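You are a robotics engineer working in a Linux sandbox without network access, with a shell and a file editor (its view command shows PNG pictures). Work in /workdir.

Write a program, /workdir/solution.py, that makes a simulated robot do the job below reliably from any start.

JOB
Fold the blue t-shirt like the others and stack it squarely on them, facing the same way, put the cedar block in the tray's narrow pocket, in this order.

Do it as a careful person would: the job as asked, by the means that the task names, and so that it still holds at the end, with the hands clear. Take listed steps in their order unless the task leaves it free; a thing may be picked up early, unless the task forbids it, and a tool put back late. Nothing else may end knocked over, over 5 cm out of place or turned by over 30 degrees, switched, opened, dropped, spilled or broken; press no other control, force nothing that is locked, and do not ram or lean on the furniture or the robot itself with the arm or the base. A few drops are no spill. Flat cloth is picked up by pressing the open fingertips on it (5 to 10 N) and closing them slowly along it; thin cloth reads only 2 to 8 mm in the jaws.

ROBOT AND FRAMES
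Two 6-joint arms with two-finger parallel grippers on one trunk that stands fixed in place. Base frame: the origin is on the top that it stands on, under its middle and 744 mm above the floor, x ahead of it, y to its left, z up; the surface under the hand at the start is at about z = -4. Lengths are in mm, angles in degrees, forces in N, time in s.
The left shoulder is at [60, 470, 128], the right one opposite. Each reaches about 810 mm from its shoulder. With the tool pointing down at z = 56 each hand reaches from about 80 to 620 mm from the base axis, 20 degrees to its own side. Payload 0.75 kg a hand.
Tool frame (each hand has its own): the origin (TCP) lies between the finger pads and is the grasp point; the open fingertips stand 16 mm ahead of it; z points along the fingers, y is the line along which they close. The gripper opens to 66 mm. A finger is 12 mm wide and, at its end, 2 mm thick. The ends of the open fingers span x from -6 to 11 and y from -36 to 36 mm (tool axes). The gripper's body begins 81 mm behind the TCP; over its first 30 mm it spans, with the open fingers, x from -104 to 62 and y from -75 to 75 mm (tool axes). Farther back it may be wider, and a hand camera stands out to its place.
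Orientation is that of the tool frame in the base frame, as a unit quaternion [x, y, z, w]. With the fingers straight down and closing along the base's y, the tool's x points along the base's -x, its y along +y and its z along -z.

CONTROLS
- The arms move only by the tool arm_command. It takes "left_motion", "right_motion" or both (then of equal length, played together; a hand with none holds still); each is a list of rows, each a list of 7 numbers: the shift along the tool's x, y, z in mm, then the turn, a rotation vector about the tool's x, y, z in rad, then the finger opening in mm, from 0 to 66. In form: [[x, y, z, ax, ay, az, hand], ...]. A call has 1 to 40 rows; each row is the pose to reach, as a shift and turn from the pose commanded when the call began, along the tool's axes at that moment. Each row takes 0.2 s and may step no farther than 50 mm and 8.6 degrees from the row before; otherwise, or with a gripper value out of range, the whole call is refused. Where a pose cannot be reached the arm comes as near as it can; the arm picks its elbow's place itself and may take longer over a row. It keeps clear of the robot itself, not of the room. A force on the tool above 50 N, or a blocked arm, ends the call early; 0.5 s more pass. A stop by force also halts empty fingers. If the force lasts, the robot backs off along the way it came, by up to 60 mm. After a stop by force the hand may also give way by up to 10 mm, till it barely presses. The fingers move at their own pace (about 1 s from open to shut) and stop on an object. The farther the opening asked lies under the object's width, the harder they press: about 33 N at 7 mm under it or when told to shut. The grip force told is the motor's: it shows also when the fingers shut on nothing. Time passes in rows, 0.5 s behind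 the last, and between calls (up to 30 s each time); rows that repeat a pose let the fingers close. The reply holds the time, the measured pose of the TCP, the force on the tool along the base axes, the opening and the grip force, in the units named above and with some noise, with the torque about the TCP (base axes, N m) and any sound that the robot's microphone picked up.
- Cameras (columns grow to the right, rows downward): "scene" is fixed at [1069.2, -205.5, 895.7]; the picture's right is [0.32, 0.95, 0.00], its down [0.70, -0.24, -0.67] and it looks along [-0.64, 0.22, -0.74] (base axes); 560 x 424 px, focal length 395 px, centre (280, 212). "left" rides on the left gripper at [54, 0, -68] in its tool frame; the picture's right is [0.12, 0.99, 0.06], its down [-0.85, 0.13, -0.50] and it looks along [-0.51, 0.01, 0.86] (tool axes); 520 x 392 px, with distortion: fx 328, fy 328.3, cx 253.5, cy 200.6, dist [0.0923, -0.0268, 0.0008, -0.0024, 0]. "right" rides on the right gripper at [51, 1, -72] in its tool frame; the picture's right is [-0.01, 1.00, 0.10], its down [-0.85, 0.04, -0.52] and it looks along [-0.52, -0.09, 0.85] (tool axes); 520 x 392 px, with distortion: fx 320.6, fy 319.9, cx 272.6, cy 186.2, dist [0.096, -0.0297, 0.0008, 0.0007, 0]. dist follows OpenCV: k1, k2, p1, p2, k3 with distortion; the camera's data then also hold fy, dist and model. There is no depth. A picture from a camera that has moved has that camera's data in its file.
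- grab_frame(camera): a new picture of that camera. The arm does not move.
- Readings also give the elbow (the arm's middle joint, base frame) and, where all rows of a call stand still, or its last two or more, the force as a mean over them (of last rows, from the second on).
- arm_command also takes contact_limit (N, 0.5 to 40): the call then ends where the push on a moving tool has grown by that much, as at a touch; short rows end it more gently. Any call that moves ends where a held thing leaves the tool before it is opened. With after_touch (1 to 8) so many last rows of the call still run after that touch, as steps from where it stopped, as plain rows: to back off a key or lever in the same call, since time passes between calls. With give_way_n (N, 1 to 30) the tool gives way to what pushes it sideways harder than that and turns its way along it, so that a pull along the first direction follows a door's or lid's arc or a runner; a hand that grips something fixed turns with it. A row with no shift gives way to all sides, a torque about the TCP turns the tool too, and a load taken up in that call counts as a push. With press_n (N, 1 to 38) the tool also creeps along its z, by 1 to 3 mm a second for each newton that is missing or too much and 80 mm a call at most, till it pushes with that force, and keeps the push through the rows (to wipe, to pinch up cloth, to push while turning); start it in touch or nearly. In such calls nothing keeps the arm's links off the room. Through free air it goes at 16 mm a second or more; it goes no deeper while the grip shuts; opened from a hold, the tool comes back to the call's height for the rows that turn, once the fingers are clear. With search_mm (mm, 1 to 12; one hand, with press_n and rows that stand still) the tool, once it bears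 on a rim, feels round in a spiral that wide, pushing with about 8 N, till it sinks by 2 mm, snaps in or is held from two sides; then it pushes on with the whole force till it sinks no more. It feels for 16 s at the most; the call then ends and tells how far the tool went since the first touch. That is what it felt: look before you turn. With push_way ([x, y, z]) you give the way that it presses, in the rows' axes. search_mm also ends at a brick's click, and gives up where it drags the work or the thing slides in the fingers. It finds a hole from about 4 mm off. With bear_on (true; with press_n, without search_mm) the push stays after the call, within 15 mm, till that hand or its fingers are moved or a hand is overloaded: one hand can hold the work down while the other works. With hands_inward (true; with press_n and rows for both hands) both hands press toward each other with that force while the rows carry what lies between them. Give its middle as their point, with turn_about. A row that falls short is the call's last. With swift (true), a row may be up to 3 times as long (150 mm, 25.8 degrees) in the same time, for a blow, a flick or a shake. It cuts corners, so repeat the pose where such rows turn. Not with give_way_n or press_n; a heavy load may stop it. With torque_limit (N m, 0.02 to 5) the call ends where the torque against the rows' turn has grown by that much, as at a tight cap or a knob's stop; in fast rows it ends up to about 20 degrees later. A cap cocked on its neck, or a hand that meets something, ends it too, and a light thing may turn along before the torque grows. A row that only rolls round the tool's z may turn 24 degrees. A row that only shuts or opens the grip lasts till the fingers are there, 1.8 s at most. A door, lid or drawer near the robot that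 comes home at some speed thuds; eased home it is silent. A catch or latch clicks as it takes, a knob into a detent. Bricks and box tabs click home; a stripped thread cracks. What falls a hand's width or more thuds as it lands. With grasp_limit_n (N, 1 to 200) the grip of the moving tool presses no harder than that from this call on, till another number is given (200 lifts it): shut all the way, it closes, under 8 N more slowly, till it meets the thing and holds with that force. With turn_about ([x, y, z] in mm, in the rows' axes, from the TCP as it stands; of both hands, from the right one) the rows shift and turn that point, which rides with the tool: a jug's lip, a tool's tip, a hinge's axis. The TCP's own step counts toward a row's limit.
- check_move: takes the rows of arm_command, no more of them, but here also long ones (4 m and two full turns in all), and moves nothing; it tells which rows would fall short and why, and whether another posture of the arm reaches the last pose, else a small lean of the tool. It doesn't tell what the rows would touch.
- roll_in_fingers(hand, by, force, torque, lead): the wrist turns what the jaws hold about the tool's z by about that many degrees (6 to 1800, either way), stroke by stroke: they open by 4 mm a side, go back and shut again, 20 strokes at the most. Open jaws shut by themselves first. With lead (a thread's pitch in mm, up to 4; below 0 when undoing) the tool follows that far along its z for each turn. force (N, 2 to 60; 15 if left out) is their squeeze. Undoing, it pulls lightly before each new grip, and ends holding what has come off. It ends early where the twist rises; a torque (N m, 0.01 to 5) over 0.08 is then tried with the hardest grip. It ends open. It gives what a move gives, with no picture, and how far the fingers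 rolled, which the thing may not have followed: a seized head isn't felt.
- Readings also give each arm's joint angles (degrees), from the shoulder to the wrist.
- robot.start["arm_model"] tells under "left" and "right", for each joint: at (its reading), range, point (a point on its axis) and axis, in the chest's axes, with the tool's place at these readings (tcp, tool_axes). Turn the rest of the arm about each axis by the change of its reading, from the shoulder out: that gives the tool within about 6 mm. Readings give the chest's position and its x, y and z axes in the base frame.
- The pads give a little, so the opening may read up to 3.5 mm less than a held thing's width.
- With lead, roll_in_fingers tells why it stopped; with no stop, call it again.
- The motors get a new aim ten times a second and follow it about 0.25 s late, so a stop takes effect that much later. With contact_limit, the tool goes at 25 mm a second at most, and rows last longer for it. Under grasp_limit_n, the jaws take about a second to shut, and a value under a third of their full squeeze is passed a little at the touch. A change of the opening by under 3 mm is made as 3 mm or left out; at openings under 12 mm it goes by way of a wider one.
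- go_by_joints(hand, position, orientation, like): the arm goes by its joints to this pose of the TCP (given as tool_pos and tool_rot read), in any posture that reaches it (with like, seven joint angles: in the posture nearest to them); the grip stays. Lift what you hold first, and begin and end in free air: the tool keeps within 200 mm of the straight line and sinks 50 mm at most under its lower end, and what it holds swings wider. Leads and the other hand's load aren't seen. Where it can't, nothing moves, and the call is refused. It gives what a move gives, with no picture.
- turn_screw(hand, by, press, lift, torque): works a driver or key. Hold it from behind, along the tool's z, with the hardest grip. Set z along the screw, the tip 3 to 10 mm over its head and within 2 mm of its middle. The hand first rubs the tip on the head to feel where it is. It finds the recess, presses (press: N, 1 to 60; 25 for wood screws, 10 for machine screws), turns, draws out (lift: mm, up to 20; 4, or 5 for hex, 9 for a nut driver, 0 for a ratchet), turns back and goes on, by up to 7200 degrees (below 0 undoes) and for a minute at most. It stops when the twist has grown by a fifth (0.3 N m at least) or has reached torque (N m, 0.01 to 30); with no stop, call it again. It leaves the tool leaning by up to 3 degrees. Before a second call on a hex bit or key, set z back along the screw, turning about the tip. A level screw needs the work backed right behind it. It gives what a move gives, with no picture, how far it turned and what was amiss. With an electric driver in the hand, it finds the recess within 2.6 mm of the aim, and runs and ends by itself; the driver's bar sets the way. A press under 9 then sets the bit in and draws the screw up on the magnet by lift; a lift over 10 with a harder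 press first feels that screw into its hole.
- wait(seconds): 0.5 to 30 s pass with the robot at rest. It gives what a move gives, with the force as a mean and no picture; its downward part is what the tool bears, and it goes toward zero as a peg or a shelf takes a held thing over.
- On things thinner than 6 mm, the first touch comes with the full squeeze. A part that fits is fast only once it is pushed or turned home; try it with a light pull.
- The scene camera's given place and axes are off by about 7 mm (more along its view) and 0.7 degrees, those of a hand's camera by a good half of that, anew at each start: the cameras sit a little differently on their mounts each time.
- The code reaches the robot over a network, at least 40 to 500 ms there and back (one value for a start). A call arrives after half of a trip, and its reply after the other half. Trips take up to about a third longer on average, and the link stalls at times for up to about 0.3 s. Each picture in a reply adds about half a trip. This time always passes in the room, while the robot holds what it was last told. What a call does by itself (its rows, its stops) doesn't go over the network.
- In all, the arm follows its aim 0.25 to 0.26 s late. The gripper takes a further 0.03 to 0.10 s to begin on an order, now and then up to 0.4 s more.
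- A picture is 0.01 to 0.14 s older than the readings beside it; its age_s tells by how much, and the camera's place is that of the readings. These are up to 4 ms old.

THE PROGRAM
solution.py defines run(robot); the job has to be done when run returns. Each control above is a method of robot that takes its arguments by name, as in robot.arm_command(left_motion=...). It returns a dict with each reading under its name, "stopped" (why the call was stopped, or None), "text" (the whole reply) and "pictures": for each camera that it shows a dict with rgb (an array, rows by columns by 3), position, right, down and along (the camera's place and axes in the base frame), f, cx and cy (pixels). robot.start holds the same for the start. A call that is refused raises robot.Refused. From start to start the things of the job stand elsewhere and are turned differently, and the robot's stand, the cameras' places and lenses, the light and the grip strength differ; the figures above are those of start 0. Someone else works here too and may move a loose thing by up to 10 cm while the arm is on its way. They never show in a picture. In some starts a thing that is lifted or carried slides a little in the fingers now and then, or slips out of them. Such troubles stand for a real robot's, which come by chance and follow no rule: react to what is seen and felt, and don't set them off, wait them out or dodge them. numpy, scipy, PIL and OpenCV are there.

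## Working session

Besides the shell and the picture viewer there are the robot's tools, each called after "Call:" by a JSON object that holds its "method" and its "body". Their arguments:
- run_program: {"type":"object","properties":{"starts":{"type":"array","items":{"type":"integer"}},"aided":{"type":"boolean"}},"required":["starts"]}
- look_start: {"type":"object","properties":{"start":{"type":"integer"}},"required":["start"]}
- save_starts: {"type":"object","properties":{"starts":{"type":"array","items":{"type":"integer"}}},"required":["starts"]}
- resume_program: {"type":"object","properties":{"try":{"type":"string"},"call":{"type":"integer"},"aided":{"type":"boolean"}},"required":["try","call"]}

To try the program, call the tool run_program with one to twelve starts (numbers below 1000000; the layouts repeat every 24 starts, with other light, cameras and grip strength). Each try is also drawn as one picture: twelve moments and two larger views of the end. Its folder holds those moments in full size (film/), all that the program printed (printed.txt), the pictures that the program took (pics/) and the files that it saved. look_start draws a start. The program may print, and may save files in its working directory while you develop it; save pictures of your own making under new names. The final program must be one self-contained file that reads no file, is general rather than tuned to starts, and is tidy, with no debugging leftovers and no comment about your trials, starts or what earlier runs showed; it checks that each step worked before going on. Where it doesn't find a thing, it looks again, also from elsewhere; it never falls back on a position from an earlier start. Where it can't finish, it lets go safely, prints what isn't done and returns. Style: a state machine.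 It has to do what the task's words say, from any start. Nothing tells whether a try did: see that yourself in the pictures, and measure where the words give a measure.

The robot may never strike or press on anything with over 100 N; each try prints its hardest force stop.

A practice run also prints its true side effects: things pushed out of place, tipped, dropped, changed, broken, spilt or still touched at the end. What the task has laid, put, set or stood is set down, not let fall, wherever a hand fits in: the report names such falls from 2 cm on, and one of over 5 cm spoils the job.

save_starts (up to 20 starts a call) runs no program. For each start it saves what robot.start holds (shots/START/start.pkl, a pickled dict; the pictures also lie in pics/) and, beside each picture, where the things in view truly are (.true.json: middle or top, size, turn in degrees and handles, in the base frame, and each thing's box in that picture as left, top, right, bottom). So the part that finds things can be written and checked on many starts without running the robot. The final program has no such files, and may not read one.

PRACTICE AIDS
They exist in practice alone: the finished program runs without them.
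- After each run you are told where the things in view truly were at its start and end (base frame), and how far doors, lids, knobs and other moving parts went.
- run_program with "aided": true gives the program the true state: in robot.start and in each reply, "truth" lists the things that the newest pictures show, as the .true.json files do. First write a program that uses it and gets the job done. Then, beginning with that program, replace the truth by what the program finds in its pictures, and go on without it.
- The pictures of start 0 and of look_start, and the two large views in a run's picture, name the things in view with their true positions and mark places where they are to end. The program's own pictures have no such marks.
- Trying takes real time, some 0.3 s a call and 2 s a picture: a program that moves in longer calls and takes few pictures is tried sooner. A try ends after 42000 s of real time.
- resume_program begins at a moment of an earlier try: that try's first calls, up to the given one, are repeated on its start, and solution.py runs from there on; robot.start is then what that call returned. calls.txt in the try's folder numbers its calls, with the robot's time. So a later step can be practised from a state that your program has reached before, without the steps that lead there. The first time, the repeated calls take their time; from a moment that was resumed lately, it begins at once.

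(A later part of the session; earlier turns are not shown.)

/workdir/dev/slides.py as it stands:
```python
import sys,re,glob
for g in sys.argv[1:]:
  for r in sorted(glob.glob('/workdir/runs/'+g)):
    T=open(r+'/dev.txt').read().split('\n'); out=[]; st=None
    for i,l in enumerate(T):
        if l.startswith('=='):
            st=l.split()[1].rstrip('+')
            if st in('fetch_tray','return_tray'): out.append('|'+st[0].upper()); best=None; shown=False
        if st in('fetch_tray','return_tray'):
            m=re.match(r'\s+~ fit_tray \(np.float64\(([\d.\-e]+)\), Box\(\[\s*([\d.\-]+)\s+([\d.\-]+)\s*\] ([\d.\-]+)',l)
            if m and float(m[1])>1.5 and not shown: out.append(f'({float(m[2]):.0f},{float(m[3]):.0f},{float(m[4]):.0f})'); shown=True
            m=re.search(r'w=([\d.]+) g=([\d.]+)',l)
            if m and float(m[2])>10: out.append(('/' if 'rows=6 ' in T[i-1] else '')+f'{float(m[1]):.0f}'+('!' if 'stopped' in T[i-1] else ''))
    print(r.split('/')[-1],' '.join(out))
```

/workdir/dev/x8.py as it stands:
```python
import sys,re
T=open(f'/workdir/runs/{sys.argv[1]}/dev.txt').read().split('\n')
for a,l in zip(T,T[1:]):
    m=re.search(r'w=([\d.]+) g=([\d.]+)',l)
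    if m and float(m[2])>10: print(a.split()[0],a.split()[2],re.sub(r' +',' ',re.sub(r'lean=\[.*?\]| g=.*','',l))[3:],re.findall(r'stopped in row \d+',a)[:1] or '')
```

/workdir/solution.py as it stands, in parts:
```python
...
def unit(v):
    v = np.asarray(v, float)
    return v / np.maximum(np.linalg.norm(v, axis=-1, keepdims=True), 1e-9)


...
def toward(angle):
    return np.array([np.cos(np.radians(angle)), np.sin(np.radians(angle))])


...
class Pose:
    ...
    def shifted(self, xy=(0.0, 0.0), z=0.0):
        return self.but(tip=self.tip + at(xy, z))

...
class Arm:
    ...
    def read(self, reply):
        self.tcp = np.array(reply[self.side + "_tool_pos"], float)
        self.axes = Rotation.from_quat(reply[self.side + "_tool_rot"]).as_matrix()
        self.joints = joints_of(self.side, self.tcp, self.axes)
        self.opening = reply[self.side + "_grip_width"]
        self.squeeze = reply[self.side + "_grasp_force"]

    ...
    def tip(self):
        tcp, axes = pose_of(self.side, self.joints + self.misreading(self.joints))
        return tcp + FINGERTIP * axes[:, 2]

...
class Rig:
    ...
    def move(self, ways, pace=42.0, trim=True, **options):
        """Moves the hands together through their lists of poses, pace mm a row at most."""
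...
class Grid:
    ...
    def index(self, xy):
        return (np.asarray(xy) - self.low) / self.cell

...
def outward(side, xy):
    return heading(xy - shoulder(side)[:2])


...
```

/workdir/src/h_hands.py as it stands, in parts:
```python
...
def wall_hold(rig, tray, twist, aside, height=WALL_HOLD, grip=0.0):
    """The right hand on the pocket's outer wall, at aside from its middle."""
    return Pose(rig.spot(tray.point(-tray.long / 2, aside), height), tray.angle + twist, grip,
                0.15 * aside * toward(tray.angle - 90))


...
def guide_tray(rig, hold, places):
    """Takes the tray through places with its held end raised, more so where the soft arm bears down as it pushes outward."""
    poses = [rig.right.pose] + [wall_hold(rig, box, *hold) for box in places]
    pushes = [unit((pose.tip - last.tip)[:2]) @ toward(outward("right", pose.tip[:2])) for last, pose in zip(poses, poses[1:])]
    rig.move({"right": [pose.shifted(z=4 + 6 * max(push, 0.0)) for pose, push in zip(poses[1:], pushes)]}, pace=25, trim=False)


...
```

```bash
cd /workdir/dev; python3 slides.py '047*' | cut -c1-330; python3 x8.py 047_start2003 | head -32
```

```text
047_start1020 |F (577,-386,-1) 4 /6 /7 5 |F (337,-242,88) |R (337,-243,88) 4 /8 /6 4 |R (584,-367,2)
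047_start117 |F (462,-444,0) 5 /10 8 /15 12 10 8 14 11 8 6 5 |F (344,-243,89) |R (344,-243,90) 5 /9 7 /13 11 9 16 12 9 6 5 |R (467,-434,0)
047_start131 |F (376,-459,-32) 5 /12 10 8 /15 12 9 8 14 10 7 5 |F (342,-244,89) |R (342,-244,89) 5 /11 9 /17 13 11 9 17 14 11 9 7 6 5 |R (398,-449,-32)
047_start2003 |F (376,-460,-32) 5 /14 11 9 /17 14 12 10 8 18 13 11 8 6 5 |F (350,-246,89) 5 /5 /5 5 |F (337,-253,87) |R (337,-253,86) 5 /10 7 /10 7 10 6 5 |R (388,-453,-30)
[74] rows=3 [ 229.6 -373.8 -1.1] d=[-0.1 -1.2 -1.2] yaw=-121 F=[-0.1, 0.1, 4.7] w=5.1 
[75] rows=6 [ 228.9 -428.9 3.9] d=[-6.8 -2.7 -1.9] yaw=-79 F=[-5.4, -0.1, -5.1] w=13.8 
[77] rows=8 [ 238.6 -429.6 4.4] d=[ 2.9 -3.4 0.2] yaw=-79 F=[6.9, -1.1, -4.1] w=10.6 
[78] rows=8 [ 240.1 -428.8 5.7] d=[ 4.4 -2.6 1.5] yaw=-79 F=[5.8, 0.6, -4.6] w=9.0 
[79] rows=6 [ 288. -467.7 8.2] d=[-4.7 -4.4 -1.8] yaw=-37 F=[-8.1, -2.1, -2.1] w=17.3 
[81] rows=8 [ 296.4 -465.5 5.4] d=[ 3.7 -2.2 1.3] yaw=-37 F=[6.7, 0.7, -3.0] w=14.4 
[82] rows=8 [ 297.6 -463.1 5.6] d=[4.9 0.2 1.5] yaw=-37 F=[7.6, 2.5, -3.0] w=11.8 
[83] rows=8 [ 297.3 -460.8 5.7] d=[4.6 2.5 1.6] yaw=-37 F=[8.1, 3.3, -1.4] w=9.6 
[84] rows=8 [ 297.5 -461.1 5.5] d=[4.8 2.2 1.3] yaw=-37 F=[7.1, 4.3, -2.7] w=8.3 
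[85] rows=8 [ 333.3 -420.2 4.5] d=[ 3.3 -9.5 0.4] yaw=0 F=[5.5, -5.7, -0.3] w=17.9 
[87] rows=8 [ 330.3 -417.6 6. ] d=[ 0.3 -7. 0.6] yaw=0 F=[-5.5, -5.5, -1.8] w=13.4 
[88] rows=8 [ 330.2 -417.6 6.2] d=[ 0.2 -7. 0.8] yaw=0 F=[-4.4, -4.7, -1.9] w=10.6 
[89] rows=8 [ 330.3 -418. 6.9] d=[ 0.3 -7.3 1.5] yaw=0 F=[-4.8, -5.3, -1.9] w=8.3 
[90] rows=8 [ 331.5 -419.3 5. ] d=[ 1.5 -8.6 -0.4] yaw=0 F=[-5.1, -5.6, -1.7] w=6.4 
[91] rows=8 [ 331.6 -417.5 5.5] d=[ 1.6 -6.9 0.1] yaw=0 F=[-4.2, -5.8, -1.8] w=5.1 
[106] rows=3 [ 350.4 -414.9 -0.9] d=[-0.4 9.1 -1. ] yaw=-1 F=[-1.2, 5.4, 6.7] w=5.1 
[107] rows=6 [ 344.6 -425.6 2.5] d=[-0.1 -5.5 -1.7] yaw=-1 F=[5.9, 1.4, -4.7] w=5.1 
[109] rows=6 [ 338.9 -424.7 2.7] d=[ 0.3 -8.7 -1.5] yaw=-0 F=[7.3, -1.6, -4.8] w=5.1 
[111] rows=8 [ 331.4 -421.5 2.2] d=[ 1.4 -10.8 -1.9] yaw=0 F=[6.8, -2.8, -5.6] w=5.1 
[144] rows=3 [ 329.8 -426.1 -1. ] d=[-1.7 4.3 -1.2] yaw=-4 F=[-1.0, 3.2, 2.5] w=5.1 
[145] rows=6 [ 281.9 -444.2 2.8] d=[-1.7 -1.8 -1.4] yaw=-44 F=[2.4, -0.2, -4.9] w=9.9 
[147] rows=8 [ 284.4 -442.5 2.3] d=[ 0.9 -0.2 -1.9] yaw=-44 F=[4.9, 4.2, -5.5] w=6.7 
[148] rows=6 [ 250.7 -396. 2.6] d=[-2.5 -0.9 -1.9] yaw=-85 F=[1.2, 2.0, -5.5] w=10.2 
[152] rows=8 [ 256.4 -395.2 5.2] d=[ 3.2 -0.1 1. ] yaw=-85 F=[6.5, 3.2, -4.3] w=6.7 
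[153] rows=8 [ 238.3 -370.1 3.8] d=[ 1.6 0.7 -0.3] yaw=-122 F=[5.1, 5.7, -6.1] w=9.6 
[155] rows=8 [ 239.8 -372.9 4.1] d=[ 3.1 -2. -0. ] yaw=-122 F=[6.9, 2.6, -5.0] w=6.4 
[156] rows=8 [ 239.2 -373.7 4.6] d=[ 2.6 -2.9 0.4] yaw=-122 F=[5.8, 1.2, -6.8] w=5.1 
```

```bash
cd /workdir && cat src/[a-y]_*.py > solution.py && wc -l solution.py && awk 'length>125{print FILENAME": "FNR": "length}' src/*.py; ls src; python3 -c "import ast;ast.parse(open('solution.py').read())"; python3 -m pyflakes solution.py 2>&1 | head
```

```text
1349 solution.py
src/h_hands.py: 150: 127
src/h_hands.py: 151: 127
a_geom.py
b_motion.py
c_sight.py
d_shapes.py
e_things.py
g_look.py
h_hands.py
j_job.py
python3.13: No module named pyflakes
```

```bash
cd /workdir && cat src/j_job.py
```

```text
# ---------------------------------------------------------------- the job

BLOCK_PARK = np.array([135.0, -85.0])
DRAW_END = np.array([340.0, -40.0])
SPREAD_END, SLEEVE_SPAN = np.array([470.0, 150.0]), 440.0
HEM_END, HEM_ANGLE = np.array([140.0, 140.0]), -10.0
FOLD_END, FOLD_ANGLE = np.array([230.0, 210.0]), -45.0
FOLD_LINE, FOLD_ROOM = 221.5, 170.0
TRAY_STAND, TRAY_ANGLE = np.array([330.0, -240.0]), 90.0

SHIRT_GOAL = "the blue shirt is not folded squarely on the pile"
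BLOCK_GOAL = "the cedar block is not in the tray's narrow pocket"
TRAY_GOAL = "the tray is not back in its place"


class Job:
    """Each state does one step, checks it, and names the next state."""

    TRIES = {"gauge": 2, "survey": 3, "park_block": 6, "inspect": 20, "draw_out": 4, "spread": 3, "lay_flat": 5,
             "halve": 3, "fetch_tray": 6, "stack": 3, "smooth": 3, "check_stack": 2, "return_tray": 6,
             "place_block": 6}

    def __init__(self, robot):
        self.rig = Rig(robot)
        self.undone = {SHIRT_GOAL, BLOCK_GOAL}
        self.shirt = self.block = self.tray = self.home = self.pile = self.pile_height = None
        self.stacked, self.searched = False, []

    def run(self):
        state, tries = "gauge", Counter()
        while state != "done":
            tries[state, self.stacked] += 1
            if tries[state, self.stacked] > self.TRIES[state]:
                state = self.instead_of(state)
                continue
            try:
                state = getattr(self, state)()
            except (Trouble, self.rig.robot.Refused) as trouble:
                print(f"{state}: {trouble}")
                let_go(self.rig)
                state = "inspect" if state in ("spread", "lay_flat", "halve", "stack") else state
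        print("Not done: " + "; ".join(sorted(self.undone)) if self.undone else "Done.")

    def instead_of(self, state):
        """Where to go on when a state has used up its tries."""
        if state == "park_block" and not self.stacked:
            return "draw_out"
        if state == "return_tray":
            return "place_block" if self.stacked else "done"
        return "return_tray" if TRAY_GOAL in self.undone and state != "place_block" else "done"

    def gauge(self):
        """Learns from the table's grain where the hands truly are and how high the table is."""
        rig, views = self.rig, []
        for side in SIDES:
            rig.swing(side, own_side(rig, side, *REST))
        for side in SIDES:
            for pose in GAUGE_POSES:
                rig.move({side: [own_side(rig, side, *pose)]}, pace=46, trim=False)
                views.append(rig.look(side))
            rest(rig, side)
        if calibrate(rig, views) > 2.0:
            raise Trouble("the hands' views of the table do not agree")
        return "survey"

    def survey(self):
        self.see_tray()
        return "park_block"

    def see_tray(self):
        """Measures the tray and the pile's top shirt, after a search if they are not where they last were."""
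        rig, dye = self.rig, "blue" if self.stacked else "green"
        last, self.tray = self.tray, None
        guesses = [(last.middle, last.angle) if last else (search(rig, dye_outline, dye).middle - [30, 0], 0.0)]
        rest(rig, "left")
        views = look_at_tray(rig, *guesses[0])
        with suppress(Trouble if self.stacked else ()):
            top, height, _ = folded_shirt(rig, views, dye)
            guesses.append((top.point(30), wrap(top.angle + 180)))
        self.tray = find_tray(rig, views, guesses)
        if not self.stacked:
            self.pile, self.pile_height = top, height
        return views

    def seek_block(self):
        """Where to look for the block: where it was last set down, or else where a search shows it."""
        last, self.block = self.block, None
        if last is None:
            last = search(self.rig, find_block, self.searched)
            self.searched.append(last.middle)
        return last.middle

    def park_block(self):
        """Takes the block out of the shirt's way, to where the right hand can reach it."""
        rig, near = self.rig, self.seek_block()
        side, other = SIDES if near[1] > -40 else SIDES[::-1]
        rest(rig, other)
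        take_block(rig, side, near)
        route = [np.minimum(rig.arms[side].tip[:2], [230, 250]), BLOCK_PARK]
        set_block_down(rig, side, route, outward(side, BLOCK_PARK), 17)
        self.block, _ = see_block(rig, side, BLOCK_PARK)
        rest(rig, side)
        return "place_block" if self.stacked else "draw_out"

    def inspect(self):
        """Sees how far the shirt has come and picks the step that it needs."""
        self.shirt = None
        views = look_at_work(self.rig)
        try:
            self.shirt = shirt = find_shirt(self.rig, views)
        except Trouble:
            return "draw_out"
        body = Body(shirt, FOLD_ANGLE, FOLD_ROOM)
        if abs(body.angle - FOLD_ANGLE) < 15 and 280 < body.width < 350 and body.waviness < 15 and 195 < body.long < 265:
            return "fetch_tray"
        body = Body(shirt, 0.0)
        if abs(body.angle) < 30 and 230 < body.width < 330 and body.waviness < 45 and shirt.area > 75000:
            chest = length(np.subtract(*body.sides(FOLD_LINE).values()))
            return "halve" if body.long > 380 and 285 < chest < 338 else "lay_flat"
        drawn_out = length(shirt.farthest(-90) - DRAW_END) < 220 and box_round(shirt.points).long > 320
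        return "spread" if drawn_out else "draw_out"

    def draw_out(self):
        """Pulls the heap by the sleeve that sticks out on its right to between both hands."""
        rig = self.rig
        last, self.shirt = self.shirt, None
        middle = (last or search(rig, find_shirt)).middle
        rest(rig, "right")
        heap = find_shirt(rig, [look_at(rig, "left", middle, 260, yaw) for yaw in (70, -10, -70)])
        sleeve = heap.rim[np.linalg.norm(heap.rim - heap.middle + [15, -40], axis=1).argmax()]
        inward = heap.inward(sleeve)
        pinch(rig, heap, {"left": Nip(sleeve + 12 * inward, heading(-inward) - 25)}, flat=False)
        end = Pose(rig.spot(DRAW_END, 8), -90.0, 0.0)
        rig.move({"left": [rig.left.pose.shifted(z=36), end.shifted(z=28), end, end.but(grip=40.0),
                           end.but(grip=40.0).shifted(z=128)]})
        return "inspect"

    def spread(self):
        """Lifts the shirt by both sleeves, so that it falls open, and lays it down with the hem toward the robot."""
        shirt = self.shirt
        drawn = length(shirt.farthest(-90) - DRAW_END) < 40
        right = shirt.farthest(heading(DRAW_END - shirt.middle) if drawn else wrap(box_round(shirt.points).angle, -90, 180))
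        left = shirt.farthest(heading(shirt.middle - right) - 25)
        pinch(self.rig, shirt, {"right": Nip(right + 14 * shirt.inward(right), heading(shirt.inward(right))),
                                "left": Nip(left + 17 * shirt.inward(left), heading(shirt.inward(left)) + 35)})
        stations = [(-90, 190, 0), (-170, 385, 0), (-300, 385, -6), *[(-340, 375, -6)] * 3, (-310, 330, -6),
                    (-160, 170, -6), (-40, 60, -6), (0, 14, -6)]
        carry(self.rig, [(SPREAD_END + [ahead, 0], height, angle) for ahead, height, angle in stations], SLEEVE_SPAN)
        return "inspect"

    def lay_flat(self):
        """Hangs the shirt from the corners of its hem and lays it down at full length."""
        rig, body = self.rig, Body(self.shirt, 0.0)
        pinch(rig, self.shirt, side_nips(body, {side: corner + 10 * body.along for side, corner in body.corners.items()}))
        stations = [(120, 170), (250, 430), *[(430, 450)] * 4, (400, 405), (100, 90), (0, 12)]
        carry(rig, stroke(HEM_END, HEM_ANGLE, stations), hand_span(rig) + 4)
        return "inspect"

    def halve(self):
        """Lifts the shirt across its middle and lays it down with the lower half underneath."""
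        rig, body = self.rig, Body(self.shirt, 0.0)
        pinch(rig, self.shirt, side_nips(body, body.sides(FOLD_LINE)))
        stations = [(300, 270), (300, 265), (300, 260), (300, 260), (275, 235), (60, 45), (0, 12)]
        carry(rig, [(body.point(FOLD_LINE), 270, body.angle), *stroke(FOLD_END, FOLD_ANGLE, stations)], hand_span(rig) + 4)
        return "inspect"

    def move_tray(self, middle, angle, off, askew):
        """Slides the tray to a place, unless it is seen to stand there; tells whether it did."""
        self.see_tray()
        if length(self.tray.middle - middle) < off and abs(self.tray.angle - angle) < askew:
            return False
        goal = replace(self.tray, middle=middle, angle=angle)
        tray, hold = take_tray(self.rig, self.tray, goal)
        self.home, self.tray = self.home or self.tray, goal
        self.undone.add(TRAY_GOAL)
        slide_tray(self.rig, tray, goal, hold)
        return True

    def fetch_tray(self):
        """Brings the pile within reach of both hands."""
        return "fetch_tray" if self.move_tray(TRAY_STAND, TRAY_ANGLE, 20, 8) else "stack"

    def stack(self):
        """Hangs the halved shirt along one side fold and lays it on the pile with both sides turned under."""
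        rig, pile, slant = self.rig, self.pile, 18.0
        shirt = find_shirt(rig, look_at_work(rig))
        body = Body(shirt, FOLD_ANGLE, FOLD_ROOM)
        fold = body.point(15, 15 - pile.wide / 2)
        edge = shirt.edge(body.point(60, 10 - pile.wide / 2), body.along)
        if not 160 < length(edge - fold) < 225 or abs(body.angle - FOLD_ANGLE) > 20:
            return "inspect"
        # The right hand's outer finger starts on the bare table, so that it gathers the hem as well as the shoulder.
        inward = toward(body.angle + 145)
        nips = {"left": Nip(fold, body.angle, slant, opening=38.0),
                "right": Nip(edge + 14 * inward, body.angle + 55, bank=-7.0, opening=44.0, sweep=16 * inward)}
        pinch(rig, shirt, nips, press=7.0)
        start, reach = (rig.left.tip + rig.right.tip)[:2] / 2, (rig.right.tip - rig.left.tip)[:2]
        half = length(reach) / 2 + 1
        end = pile.point(11 - pile.long / 2 + half)

        def hands(middle, angle, floor, left, right, lean=0.0, grip=0.0):
            along, across = toward(angle), toward(angle + 90)
            return [Pose(rig.spot(middle - SIGN[side] * half * along + aside * across, floor + height),
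                         angle + turned, grip, lean * across + SIGN[side] * slant * along)
                    for side, turned, (aside, height) in zip(SIDES, (0, 35), (left, right))]

        lift = [((30, 120), (30, 120)), ((60, 360), (60, 360))]
        lay = [((-90, 343), (-84, 343)), ((130, 123), (152, 130)), ((130, 123), (152, 130)), ((18, 103), (25, 114), 5),
               ((-55, 53), (-45, 59), 10), ((-83, 21), (-66, 21), 12), ((-83, 25), (-66, 25), 12, 24.0),
               ((-92, 93), (-70, 93), 10, 24.0)]
        poses = ([hands(start, heading(reach), 0.0, *station) for station in lift]
                 + [hands(end, pile.angle, self.pile_height, *station) for station in lay])
        for part in (poses[:3], poses[3:]):
            rig.move(dict(zip(SIDES, zip(*part))), pace=44, trim=False)
        self.stacked = True
        return "smooth"

    def smooth(self):
        """Pats both side folds flat."""
        rig, pile = self.rig, self.pile
        rest(rig, "left")
        pats = [Pose(rig.spot(pile.point(*spot), self.pile_height + 8), pile.angle + 90, 56.0)
                for spot in ((55, 55), (-50, 55), (-50, -55), (55, -55))]
        rig.move({"right": [pat.shifted(z=z) for pat in pats for z in (65, 0, 0, 65)]}, pace=28, trim=False)
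        return "check_stack"

    def check_stack(self):
        top, _, outline = folded_shirt(self.rig, self.see_tray(), "blue")
        edges = np.abs(self.pile.local(top.middle)) + np.abs([top.long - self.pile.long, top.wide - self.pile.wide]) / 2
        if edges.max() > 25 or abs(wrap(top.angle - self.pile.angle)) > 12 or not top.holds(outline.rim, 15).all():
            raise Trouble("the shirt does not lie squarely on the pile")
        self.undone.discard(SHIRT_GOAL)
        return "return_tray"

    def return_tray(self):
        if self.home and self.move_tray(self.home.middle + [6, 0], self.home.angle, 24, 10):
            return "return_tray"
        self.undone.discard(TRAY_GOAL)
        return "place_block" if self.stacked else "done"

    def place_block(self):
        rig = self.rig
        if self.tray is None or self.block is None:
            self.see_tray()
        pocket, near = pocket_of(self.tray), self.seek_block()
        if near[1] > 40:
            return "park_block"
        rest(rig, "left")
        take_block(rig, "right", near)
        set_block_down(rig, "right", [pocket.point(110), pocket.middle], self.tray.angle, 30, TRAY_FLOOR)
        block, _ = see_block(rig, "right", pocket.middle, pocket)
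        if not pocket.holds(block.corners(), 3).all():
            raise Trouble("the block does not lie within the pocket")
        self.undone.discard(BLOCK_GOAL)
        rest(rig, "right")
        return "done"


def run(robot):
    Job(robot).run()
```

```bash
cd /workdir && cat src/h_hands.py
```

```text
# ---------------------------------------------------------------- handling

BLOCK_HOLD = WALL_HOLD = 8.0
BASE_ROOM = 195.0
ARM_PLATE = Box(shoulder("right")[:2], 0.0, 210.0, 210.0)


@dataclass(frozen=True)
class Nip:
    """Where and how a hand takes up cloth; it shifts by sweep as it shuts."""
    place: np.ndarray
    yaw: float
    slant: float = 0.0
    bank: float = 0.0
    opening: float = 36.0
    sweep: np.ndarray = field(default_factory=lambda: np.zeros(2))


def pinch(rig, outline, nips, press=6.0, flat=True):
    """Takes up the cloth with a nip for each hand; on flat cloth a close view corrects the places."""
    low = {side: rig.arms[side].level(rig.spot(nip.place, 11), WIDE, nip.yaw, nip.slant, nip.bank)
           for side, nip in nips.items()}
    rig.move({side: [pose.shifted(z=130), pose.shifted(z=45)] for side, pose in low.items()})
    for side, nip in nips.items():
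        low[side] = low[side].shifted(flat * shift_seen(rig, rig.look(side), outline, nip.place)).but(grip=nip.opening)
    rig.move({side: [pose.shifted(z=z) for z in (40, 30, 20)] for side, pose in low.items()})
    rig.move({side: [pose] for side, pose in low.items()}, pace=15)
    parts = [0.0] * 5 + ([0.25, 0.5, 0.7, 1.0] if any(nip.sweep.any() for nip in nips.values()) else [1.0])
    rig.move({side: [pose.blend(pose.shifted(nips[side].sweep).but(grip=0.0), part) for part in parts]
              for side, pose in low.items()}, press_n=press)
    for side in nips:
        if rig.arms[side].opening < 1.0:
            raise Trouble(f"the {side} hand did not catch the cloth")


def side_nips(body, edges):
    """Nips just inside a point on each side edge of the shirt."""
    return {side: Nip(edge - 15 * SIGN[side] * body.across, body.angle - 90 * SIGN[side]) for side, edge in edges.items()}


def hand_span(rig):
    return length(rig.left.tip - rig.right.tip)


def carry(rig, path, span):
    """Takes the cloth between both hands along a path of (middle, height, heading) and lets go at its end."""
    ways = {}
    for side in SIDES:
        way = [Pose(rig.spot(middle + SIGN[side] * span / 2 * toward(angle + 90), height), angle - 90 * SIGN[side], 0.0)
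               for middle, height, angle in path]
        ways[side] = way + [way[-1].but(grip=36.0), way[-1].but(grip=36.0).shifted(z=80)]
    rig.move(ways, pace=44, trim=False)


def stroke(end, angle, stations):
    """A path for carry through stations of (distance from end along angle, height)."""
    return [(end + ahead * toward(angle), height, angle) for ahead, height in stations]


def block_grips(rig, side, view, block):
    """Ways to grip the block, best first: by its ends, square to it, upright, and with room for the fingers."""
    grips, away = [], outward(side, block.middle)
    for angle, size, other in (block.angle, block.long, block.wide), (block.angle + 90, block.wide, block.long):
        crowded = crowding(rig, view, block, angle, size)
        for askew, slant, tilt in product((0, -12, 12, -24, 24), (0, 12, 24), (0, 12)):
            yaw = wrap(angle + 90, away, 180) + askew
            opening = min(size + other * abs(np.radians(askew)) + 20, WIDE)
            pose = Pose(rig.spot(block.middle, BLOCK_HOLD), yaw, opening, -slant * toward(yaw) - tilt * toward(away))
            grips.append((300 * crowded - size + 2 * abs(askew) + slant + 1.5 * tilt, pose))
    return [pose for _, pose in sorted(grips, key=lambda grip: grip[0])]


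def take_block(rig, side, near):
    """Grips the block that lies near a place."""
    for _ in range(2):
        block, view = see_block(rig, side, near)
        near = block.middle
    for low in block_grips(rig, side, view, block):
        if rig.is_clear(side, [low.shifted(z=z) for z in (120, 45, 0)]):
            break
    else:
        raise Trouble("the hand cannot get at the block")
    rig.move({side: [low.shifted(z=z).but(grip=WIDE) for z in (120, 45)]})
    shift = block_near(rig, rig.look(side), near).middle - near
    if length(shift) > 10:
        raise Trouble("the block does not lie where it was seen")
    low = low.shifted(shift)
    rig.move({side: [low.shifted(z=30), low]}, pace=12)
    rig.move({side: [low.but(grip=0.0)]})
    if not 16 < rig.arms[side].opening < 52:
        raise Trouble("the block is not in the fingers")


def set_block_down(rig, side, route, yaw, lift, floor=0.0):
    """Carries the block low along a route and sets it down at its end."""
    def hold(xy, height):
        inward = shoulder(side)[:2] - xy
        return Pose(rig.spot(xy, BLOCK_HOLD + height), yaw, 0.0, 0.45 * max(BASE_ROOM - length(inward), 0.0) * unit(inward))

    arm = rig.arms[side]
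    end, opening = hold(route[-1], floor), min(arm.opening + 16, WIDE)
    rig.move({side: [arm.pose.shifted(z=lift), *(hold(xy, lift) for xy in np.linspace(*route, 5))]}, pace=30)
    if arm.opening < 15:
        raise Trouble("the block has left the fingers")
    rig.move({side: [arm.pose, end]}, pace=8)
    rig.move({side: [end.but(grip=opening), end.but(grip=opening).shifted(z=50)]}, pace=25)


def tray_path(tray, goal):
    """The tray's places on its way to goal, bowed forward as far as it takes to pass the arm's base."""
    def bowed(bow):
        return [replace(tray, middle=tray.middle + part * (goal.middle - tray.middle) + [bow * np.sin(np.pi * part), 0],
                        angle=tray.angle + min(1.15 * part, 1.0) * (goal.angle - tray.angle))
                for part in np.linspace(0.05, 1.0, 20)]

    def passes(path):
        rims = [np.linspace(box.corners(), np.roll(box.corners(), 1, 0)) for box in path[2:-3]]
        return not ARM_PLATE.holds(np.array(rims), 18).any()

    return next(filter(passes, map(bowed, range(0, 130, 10))), bowed(0))


def wall_hold(rig, tray, twist, aside, height=WALL_HOLD, grip=0.0):
    """The right hand on the pocket's outer wall, at aside from its middle."""
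    return Pose(rig.spot(tray.point(-tray.long / 2, aside), height), tray.angle + twist, grip,
                0.15 * aside * toward(tray.angle - 90))


def take_tray(rig, tray, goal):
    """Grips the pocket's outer wall in a way that suits the goal too; gives the tray and that hold."""
    twist = min((-90, 90), key=lambda twist: max(abs(box.angle + twist - outward("right", box.point(-box.long / 2)))
                                                 for box in (tray, goal)))
    holds = [(twist, aside) for aside in (0, -20, 20, -45, 45, -70, 70, -92, 92)]
    hold = next((hold for hold in holds if rig.is_clear("right", [wall_hold(rig, box, *hold) for box in (tray, goal)])),
                holds[0])
    rig.move({"right": [wall_hold(rig, tray, *hold, height, WIDE) for height in (150, 100)]})
    walls, tray = fit_tray(rig, [rig.look("right")], tray, np.arange(-3, 4), 10, [1.0])
    if walls < 0.3:
        raise Trouble("the tray does not stand where it was seen")
    rig.move({"right": [wall_hold(rig, tray, *hold, height, 36.0) for height in (70, 50, 30)]})
    rig.move({"right": [wall_hold(rig, tray, *hold, grip=grip) for grip in (36.0, 0.0)]}, pace=15)
    if not 2.0 < rig.right.opening < 10.0:
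        raise Trouble("the tray's wall is not in the fingers")
    return tray, hold


def guide_tray(rig, hold, places):
    """Takes the tray through places with its held end raised, more so where the soft arm bears down as it pushes outward."""
    poses = [rig.right.pose] + [wall_hold(rig, box, *hold) for box in places]
    pushes = [unit((pose.tip - last.tip)[:2]) @ toward(outward("right", pose.tip[:2])) for last, pose in zip(poses, poses[1:])]
    rig.move({"right": [pose.shifted(z=4 + 6 * max(push, 0.0)) for pose, push in zip(poses[1:], pushes)]}, pace=25, trim=False)


def line_up_tray(rig, hold, place, opening):
    """A tray that lags behind the turn pries the jaws past opening; strokes along its length bring it in line."""
    def beside(ahead):
        return replace(place, middle=place.point(ahead))

    reach = next((ahead for ahead in (-70, -55, -40, 60)
                  if beside(ahead).corners()[:, 0].min() > ARM_PLATE.corners()[:, 0].max() + 20
                  and rig.is_clear("right", [wall_hold(rig, beside(ahead), *hold)])), 0)
    for _ in range(10):
        if reach and rig.right.opening > opening:
            guide_tray(rig, hold, [beside(part * reach) for part in (0.1, 0.4, 0.7, 1.0, 0.9, 0.6, 0.3, 0.0)])


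def slide_tray(rig, tray, goal, hold):
    """Slides the held tray over the table to goal, leg by leg, and lets go."""
    wall, path = min(rig.right.opening, WALL_SHARE * tray.long), tray_path(tray, goal)
    for leg, play in (path[:6], 4.0), (path[6:12], 4.0), (path[12:], 0.7):
        guide_tray(rig, hold, leg)
        line_up_tray(rig, hold, leg[-1], wall + play)
    down = wall_hold(rig, goal, *hold)
    rig.move({"right": [down, down.but(grip=30.0), down.but(grip=30.0).shifted(z=112)]})


def let_go(rig):
    """Sets down whatever the hands hold, opens them and takes them away."""
    mishaps = Trouble, rig.robot.Refused
    lower = {side: [arm.pose.but(tip=rig.spot(arm.pose.tip[:2], 10))] for side, arm in rig.arms.items()
             if arm.pose.grip < 1.0 < arm.opening and arm.pose.tip[2] > rig.table + 20}
    if lower:
        with suppress(*mishaps):
            rig.move(lower, pace=20, contact_limit=18)
    for side, arm in rig.arms.items():
        pose = arm.pose.but(grip=min(arm.opening + 25, WIDE))
        with suppress(*mishaps):
            rig.move({side: [pose, pose.shifted(z=max(rig.table + 150 - pose.tip[2], 0))]})
    for side in SIDES:
        with suppress(*mishaps):
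            rest(rig, side)
```

```bash
cd /workdir && cat src/a_geom.py src/b_motion.py
```

```text
"""Folds the blue t-shirt onto the pile in the tray, then puts the cedar block in the tray's narrow pocket.

The states of Job, in their usual order:
    gauge, survey                      calibrate both arms on the table's grain, measure the tray and the pile
    park_block                         set the block aside, out of the shirt's way
    draw_out, spread, lay_flat, halve  open the shirt and fold it in half; inspect picks each of these by what it sees
    fetch_tray, stack, smooth          slide the pile within reach of both hands and lay the shirt on it, sides under
    check_stack, return_tray           measure the stack and slide the tray back to its place
    place_block                        set the block down in the pocket

Lengths are in mm and angles in degrees, in the base frame.
"""

from collections import Counter
from contextlib import suppress
from copy import copy
from dataclasses import dataclass, field, replace
from itertools import product

import cv2
import numpy as np
from scipy import ndimage
from scipy.optimize import least_squares
from scipy.spatial.transform import Rotation

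SIDES = ("left", "right")
SIGN = {"left": 1.0, "right": -1.0}


class Trouble(Exception):
    """A step did not go as it should."""


# ---------------------------------------------------------------- geometry

UPPER_ARM, FOREARM, HAND, FINGERTIP = 305.94, 300.0, 199.7, 16.0
ELBOW_BEND = np.radians(11.31)
WRIST_REACH = 580.0
WRIST_FOLD = 116.0


def unit(v):
    v = np.asarray(v, float)
    return v / np.maximum(np.linalg.norm(v, axis=-1, keepdims=True), 1e-9)


def length(v):
    return float(np.linalg.norm(v))


def heading(v):
    return float(np.degrees(np.arctan2(v[1], v[0])))


def toward(angle):
    return np.array([np.cos(np.radians(angle)), np.sin(np.radians(angle))])


def left_of(v):
    return np.array([-v[1], v[0]])


def wrap(angle, middle=0.0, period=360.0):
    return (angle - middle + period / 2) % period + middle - period / 2


def at(xy, z):
    return np.array([xy[0], xy[1], z], float)


def turn(degrees):
    return Rotation.from_rotvec(np.radians(degrees)).as_matrix()


def shoulder(side):
    return np.array([60.0, 470.0 * SIGN[side], 128.0])


def tool_axes(yaw, lean=(0.0, 0.0)):
    """Fingers down and turned by yaw, then pointed aside by lean (degrees along x and y)."""
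    return turn([lean[1], -lean[0], 0.0]) @ turn([0.0, 0.0, yaw]) @ np.diag([-1.0, 1.0, -1.0])


def joints_of(side, tcp, axes):
    wrist = tcp - HAND * axes[:, 2] - shoulder(side)
    swing = np.arctan2(wrist[1], wrist[0])
    cosine = np.clip((wrist @ wrist - UPPER_ARM**2 - FOREARM**2) / (2 * UPPER_ARM * FOREARM), -1, 1)
    elbow = np.arccos(cosine)
    pitch = (np.arctan2(np.hypot(*wrist[:2]), wrist[2])
             - np.arctan2(FOREARM * np.sin(elbow), UPPER_ARM + FOREARM * cosine))
    m = Rotation.from_euler("ZY", [swing, pitch + elbow]).as_matrix().T @ axes
    return np.degrees([swing, pitch - ELBOW_BEND, elbow + ELBOW_BEND, np.arctan2(m[1, 2], m[0, 2]),
                       np.arccos(np.clip(m[2, 2], -1, 1)), np.arctan2(m[2, 1], -m[2, 0])])


def pose_of(side, joints):
    """The TCP and the tool's axes for one set of joint angles, or for a stack of them."""
    q = np.moveaxis(np.radians(joints), -1, 0)
    upper = Rotation.from_euler("ZY", np.stack([q[0], q[1] + ELBOW_BEND], -1)).as_matrix()
    fore = Rotation.from_euler("ZY", np.stack([q[0], q[1] + q[2]], -1)).as_matrix()
    axes = fore @ Rotation.from_euler("ZYZ", np.stack(q[3:], -1)).as_matrix()
    return shoulder(side) + UPPER_ARM * upper[..., 2] + FOREARM * fore[..., 2] + HAND * axes[..., 2], axes


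def reaches(side, tip, axes):
    tcp = tip - FINGERTIP * axes[:, 2]
    return (length(tcp - HAND * axes[:, 2] - shoulder(side)) <= WRIST_REACH
            and joints_of(side, tcp, axes)[4] <= WRIST_FOLD)


# ---------------------------------------------------------------- the arms

WIDE = 66.0
LOW_CAMERA = 34.0  # the lean from which a hand's camera comes down on the cloth
JOINT_FRICTION = np.array([0.25, 0.52, 0.6, 0.35, 0.2, 0.4])


@dataclass(frozen=True)
class Pose:
    """Where the fingertips truly are to be, how the tool is turned, and the opening."""
    tip: np.ndarray
    yaw: float
    grip: float
    lean: np.ndarray = field(default_factory=lambda: np.zeros(2))

    def but(self, **changes):
        return replace(self, **changes)

    def shifted(self, xy=(0.0, 0.0), z=0.0):
        return self.but(tip=self.tip + at(xy, z))

    def blend(self, other, part):
        return Pose(*(a + (b - a) * part for a, b in zip(vars(self).values(), vars(other).values())))


class Arm:
    """One arm: what it was told, what it reads, and how its readings err."""

    def __init__(self, side, reply):
        self.side = side
        self.error = np.zeros(15)
        self.slip = np.zeros(6)
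        self.hidden = self.wood = None
        self.read(reply)
        self.restart(self.opening)

    def read(self, reply):
        self.tcp = np.array(reply[self.side + "_tool_pos"], float)
        self.axes = Rotation.from_quat(reply[self.side + "_tool_rot"]).as_matrix()
        self.joints = joints_of(self.side, self.tcp, self.axes)
        self.opening = reply[self.side + "_grip_width"]
        self.squeeze = reply[self.side + "_grasp_force"]

    def misreading(self, joints, error=None):
        """True less read joint angles: fixed offsets and the links' flex."""
        error = self.error if error is None else error
        q = np.moveaxis(np.radians(joints), -1, 0)
        zero = np.zeros_like(q[0])
        reach = 0.6 * (np.sin(q[1] + ELBOW_BEND) + np.sin(q[1] + q[2]))
        return error[:6] + np.stack([zero, error[6] * reach, zero, error[7] * np.sin(q[3]),
                                     error[8] * np.sin(q[1] + q[2] + q[4]), zero], -1)

    def lag(self, joints):
        """Read less commanded joint angles: sag and friction."""
        upper, fore = np.sin(np.radians(joints[1]) + ELBOW_BEND), np.sin(np.radians(joints[1] + joints[2]))
        return np.array([0.0, 0.65 * (upper + fore), 0.72 * fore, 0.0, 0.0, 0.0]) - JOINT_FRICTION * self.slip

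    @property
    def tip(self):
        tcp, axes = pose_of(self.side, self.joints + self.misreading(self.joints))
        return tcp + FINGERTIP * axes[:, 2]

    def restart(self, grip):
        """Takes the pose that is read as the one that was meant."""
        axes = pose_of(self.side, self.joints + self.misreading(self.joints))[1]
        lean = unit(axes[:2, 2]) * np.degrees(np.arccos(np.clip(-axes[2, 2], -1, 1)))
        yaw = heading(-(turn([-lean[1], lean[0], 0.0]) @ axes)[:2, 0])
        self.pose = Pose(self.tip, wrap(yaw, self.joints[0]), grip, lean)
        self.aim = self.joints
        self.command = pose_of(self.side, self.joints - self.lag(self.joints))

    def reachable(self, pose):
        """The pose, leaned away from the shoulder as far as it takes to reach it."""
        outward = unit((pose.tip - shoulder(self.side))[:2])
        for extra in range(85):
            if reaches(self.side, pose.tip, tool_axes(pose.yaw, pose.lean + extra * outward)):
                return pose.but(lean=pose.lean + extra * outward)
        raise Trouble(f"the {self.side} hand cannot reach {np.round(pose.tip)}")

    def command_for(self, pose):
        """The command that brings the fingertips to pose, coming from the one before."""
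        axes = tool_axes(pose.yaw, pose.lean)
        joints = joints_of(self.side, pose.tip - FINGERTIP * axes[:, 2], axes)
        joints = joints - self.misreading(joints)
        self.slip = np.clip(self.slip + np.clip(wrap(joints - self.aim) / 0.6, -1, 1), -1, 1)
        self.aim = joints
        return pose_of(self.side, joints - self.lag(joints))

    def row(self, place, axes, grip):
        """A command as the robot takes it: from the last one, in the tool's axes."""
        origin, frame = self.command
        twist = Rotation.from_matrix(frame.T @ axes).as_rotvec()
        return np.r_[frame.T @ (place - origin), twist, np.clip(grip, 0, WIDE)].tolist()

    def level(self, tip, grip, yaw, slant, bank):
        """The pose at tip nearest to yaw and to the lean slant, with the line of closing tilted by bank."""
        yaw = wrap(yaw, heading((tip - shoulder(self.side))[:2]))
        choices = product(range(-75, 76, 5), range(-34, 51, 2))
        for swing, lean in sorted(choices, key=lambda c: np.hypot(1.5 * c[0], c[1] - slant) + 8 * max(c[1] - LOW_CAMERA, 0)):
            pose = Pose(tip, yaw + swing, grip, lean * toward(yaw + swing) + bank * toward(yaw + swing - 90))
            if reaches(self.side, tip + [0, 0, 30], tool_axes(pose.yaw, pose.lean)):
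                return pose
        raise Trouble(f"the {self.side} hand cannot reach {np.round(tip)}")


class Rig:
    """Both arms and the cameras."""

    def __init__(self, robot):
        self.robot = robot
        self.arms = {side: Arm(side, robot.start) for side in SIDES}
        self.left, self.right = self.arms.values()
        self.table = -4.0

    def spot(self, xy, height=0.0):
        return at(xy, self.table + height)

    def look(self, side):
        return View(self.robot.grab_frame(camera=side)["pictures"][side], self.arms[side])

    def swing(self, side, pose):
        """Takes a hand through free air to pose by its joints, with the elbow up."""
        arm = self.arms[side]
        pose = arm.reachable(pose.but(grip=arm.pose.grip))
        place, axes = arm.command_for(pose)
        like = np.insert(arm.aim * [-SIGN[side], 1, 1, -SIGN[side], 1, -SIGN[side]], 2, 0.0)
        reply = self.robot.go_by_joints(hand=side, position=place.tolist(), like=like.tolist(),
                                        orientation=Rotation.from_matrix(axes).as_quat().tolist())
        arm.read(reply)
        if reply["stopped"]:
            arm.restart(pose.grip)
            raise Trouble(f"a move ended early: {reply['stopped']}")
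        arm.pose, arm.command = pose, (place, axes)

    def is_clear(self, side, poses):
        """Whether the arm can pass through poses and keep some room to the robot itself."""
        arm = copy(self.arms[side])
        half_turned = arm.pose.but(yaw=(arm.pose.yaw + poses[0].yaw) / 2)
        poses = [half_turned] + [pose.shifted(6 * unit((shoulder(side) - pose.tip)[:2]), -6) for pose in poses]
        rows = [arm.row(*arm.command_for(arm.reachable(pose)), pose.grip) for pose in poses]
        return "short" not in self.robot.check_move(**{side + "_motion": rows})["text"]

    def move(self, ways, pace=42.0, trim=True, **options):
        """Moves the hands together through their lists of poses, pace mm a row at most."""
        rows = {side: [] for side in ways}
        for goals in zip(*ways.values()):
            legs = {side: (self.arms[side].pose, self.arms[side].reachable(goal)) for side, goal in zip(ways, goals)}
            count = int(np.ceil(max(max(length(b.tip - a.tip) / pace, 1.0,
                                        np.hypot(b.yaw - a.yaw, length(b.lean - a.lean)) / 7.5)
                                    for a, b in legs.values())))
            for k in range(1, count + 1):
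                self._extend(rows, {side: self.arms[side].reachable(a.blend(b, k / count))
                                    for side, (a, b) in legs.items()})
        count = len(next(iter(rows.values())))
        for first in range(0, count, 40):
            reply = self._send({side: r[first:first + 40] for side, r in rows.items()}, options)
            if reply["stopped"]:
                return reply
        for arm in (self.arms[side] for side in ways):
            place, axes = arm.command
            if "press_n" in options:
                creep = axes[:, 2] * ((arm.tcp - place) @ axes[:, 2] + 1.0)
                arm.command = place + creep, axes
                arm.pose = arm.pose.but(tip=arm.pose.tip + creep)
            elif trim:
                arm.command = place + 0.7 * np.clip(arm.tip - arm.pose.tip, -12, 12), axes
        return reply

    def _extend(self, rows, poses):
        """Adds the rows that lead to poses, each within the robot's step limits."""
        steps = {}
        for side, pose in poses.items():
            arm = self.arms[side]
            place, axes = rows[side][-1][:2] if rows[side] else arm.command
            new_place, new_axes = arm.command_for(pose)
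            twist = np.degrees(Rotation.from_matrix(axes.T @ new_axes).as_rotvec())
            steps[side] = place, axes, new_place - place, twist
            arm.pose = pose
        count = 1 + int(max(max(length(shift) / 49.5, length(twist) / 8.5) for _, _, shift, twist in steps.values()))
        for side, (place, axes, shift, twist) in steps.items():
            rows[side] += [(place + shift * k / count, axes @ turn(twist * k / count), poses[side].grip)
                           for k in range(1, count + 1)]

    def _send(self, rows, options):
        motions = {side + "_motion": [self.arms[side].row(*step) for step in way] for side, way in rows.items()}
        reply = self.robot.arm_command(**motions, **options)
        short = "out of reach" in reply["text"]
        for arm in self.arms.values():
            arm.read(reply)
        for side, way in rows.items():
            arm = self.arms[side]
            if reply["stopped"] or short:
                arm.restart(0.0 if arm.squeeze > 5 else arm.opening)
            else:
                arm.command = way[-1][:2]
        if short or (reply["stopped"] and "contact_limit" not in options):
            raise Trouble(f"a move ended early: {reply['stopped'] or 'out of reach'}")
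        return reply
```

```bash
cd /workdir && python3 - <<'E'
p='src/h_hands.py'
s=open(p).read()
a=s.index('def guide_tray'); b=s.index('def line_up_tray')
s=s[:a]+'''def guide_tray(rig, hold, places):
    """Takes the tray through places with its held end raised, more so on a push outward, where the soft arm bears down."""
    poses = [rig.right.pose] + [wall_hold(rig, box, *hold) for box in places]
    pushes = [max(unit((pose.tip - last.tip)[:2]) @ toward(outward("right", pose.tip[:2])), 0.0)
              for last, pose in zip(poses, poses[1:])]
    rig.move({"right": [pose.shifted(z=4 + 6 * push) for pose, push in zip(poses[1:], pushes)]}, pace=25, trim=False)


'''+s[b:]
open(p,'w').write(s)
E
cat src/[a-y]_*.py > solution.py; awk 'length>125{print FILENAME": "FNR": "length}' solution.py; python3 -c "import solution"; cp -r src tmp/src_048; wc -l solution.py
```

```text
1350 solution.py
```

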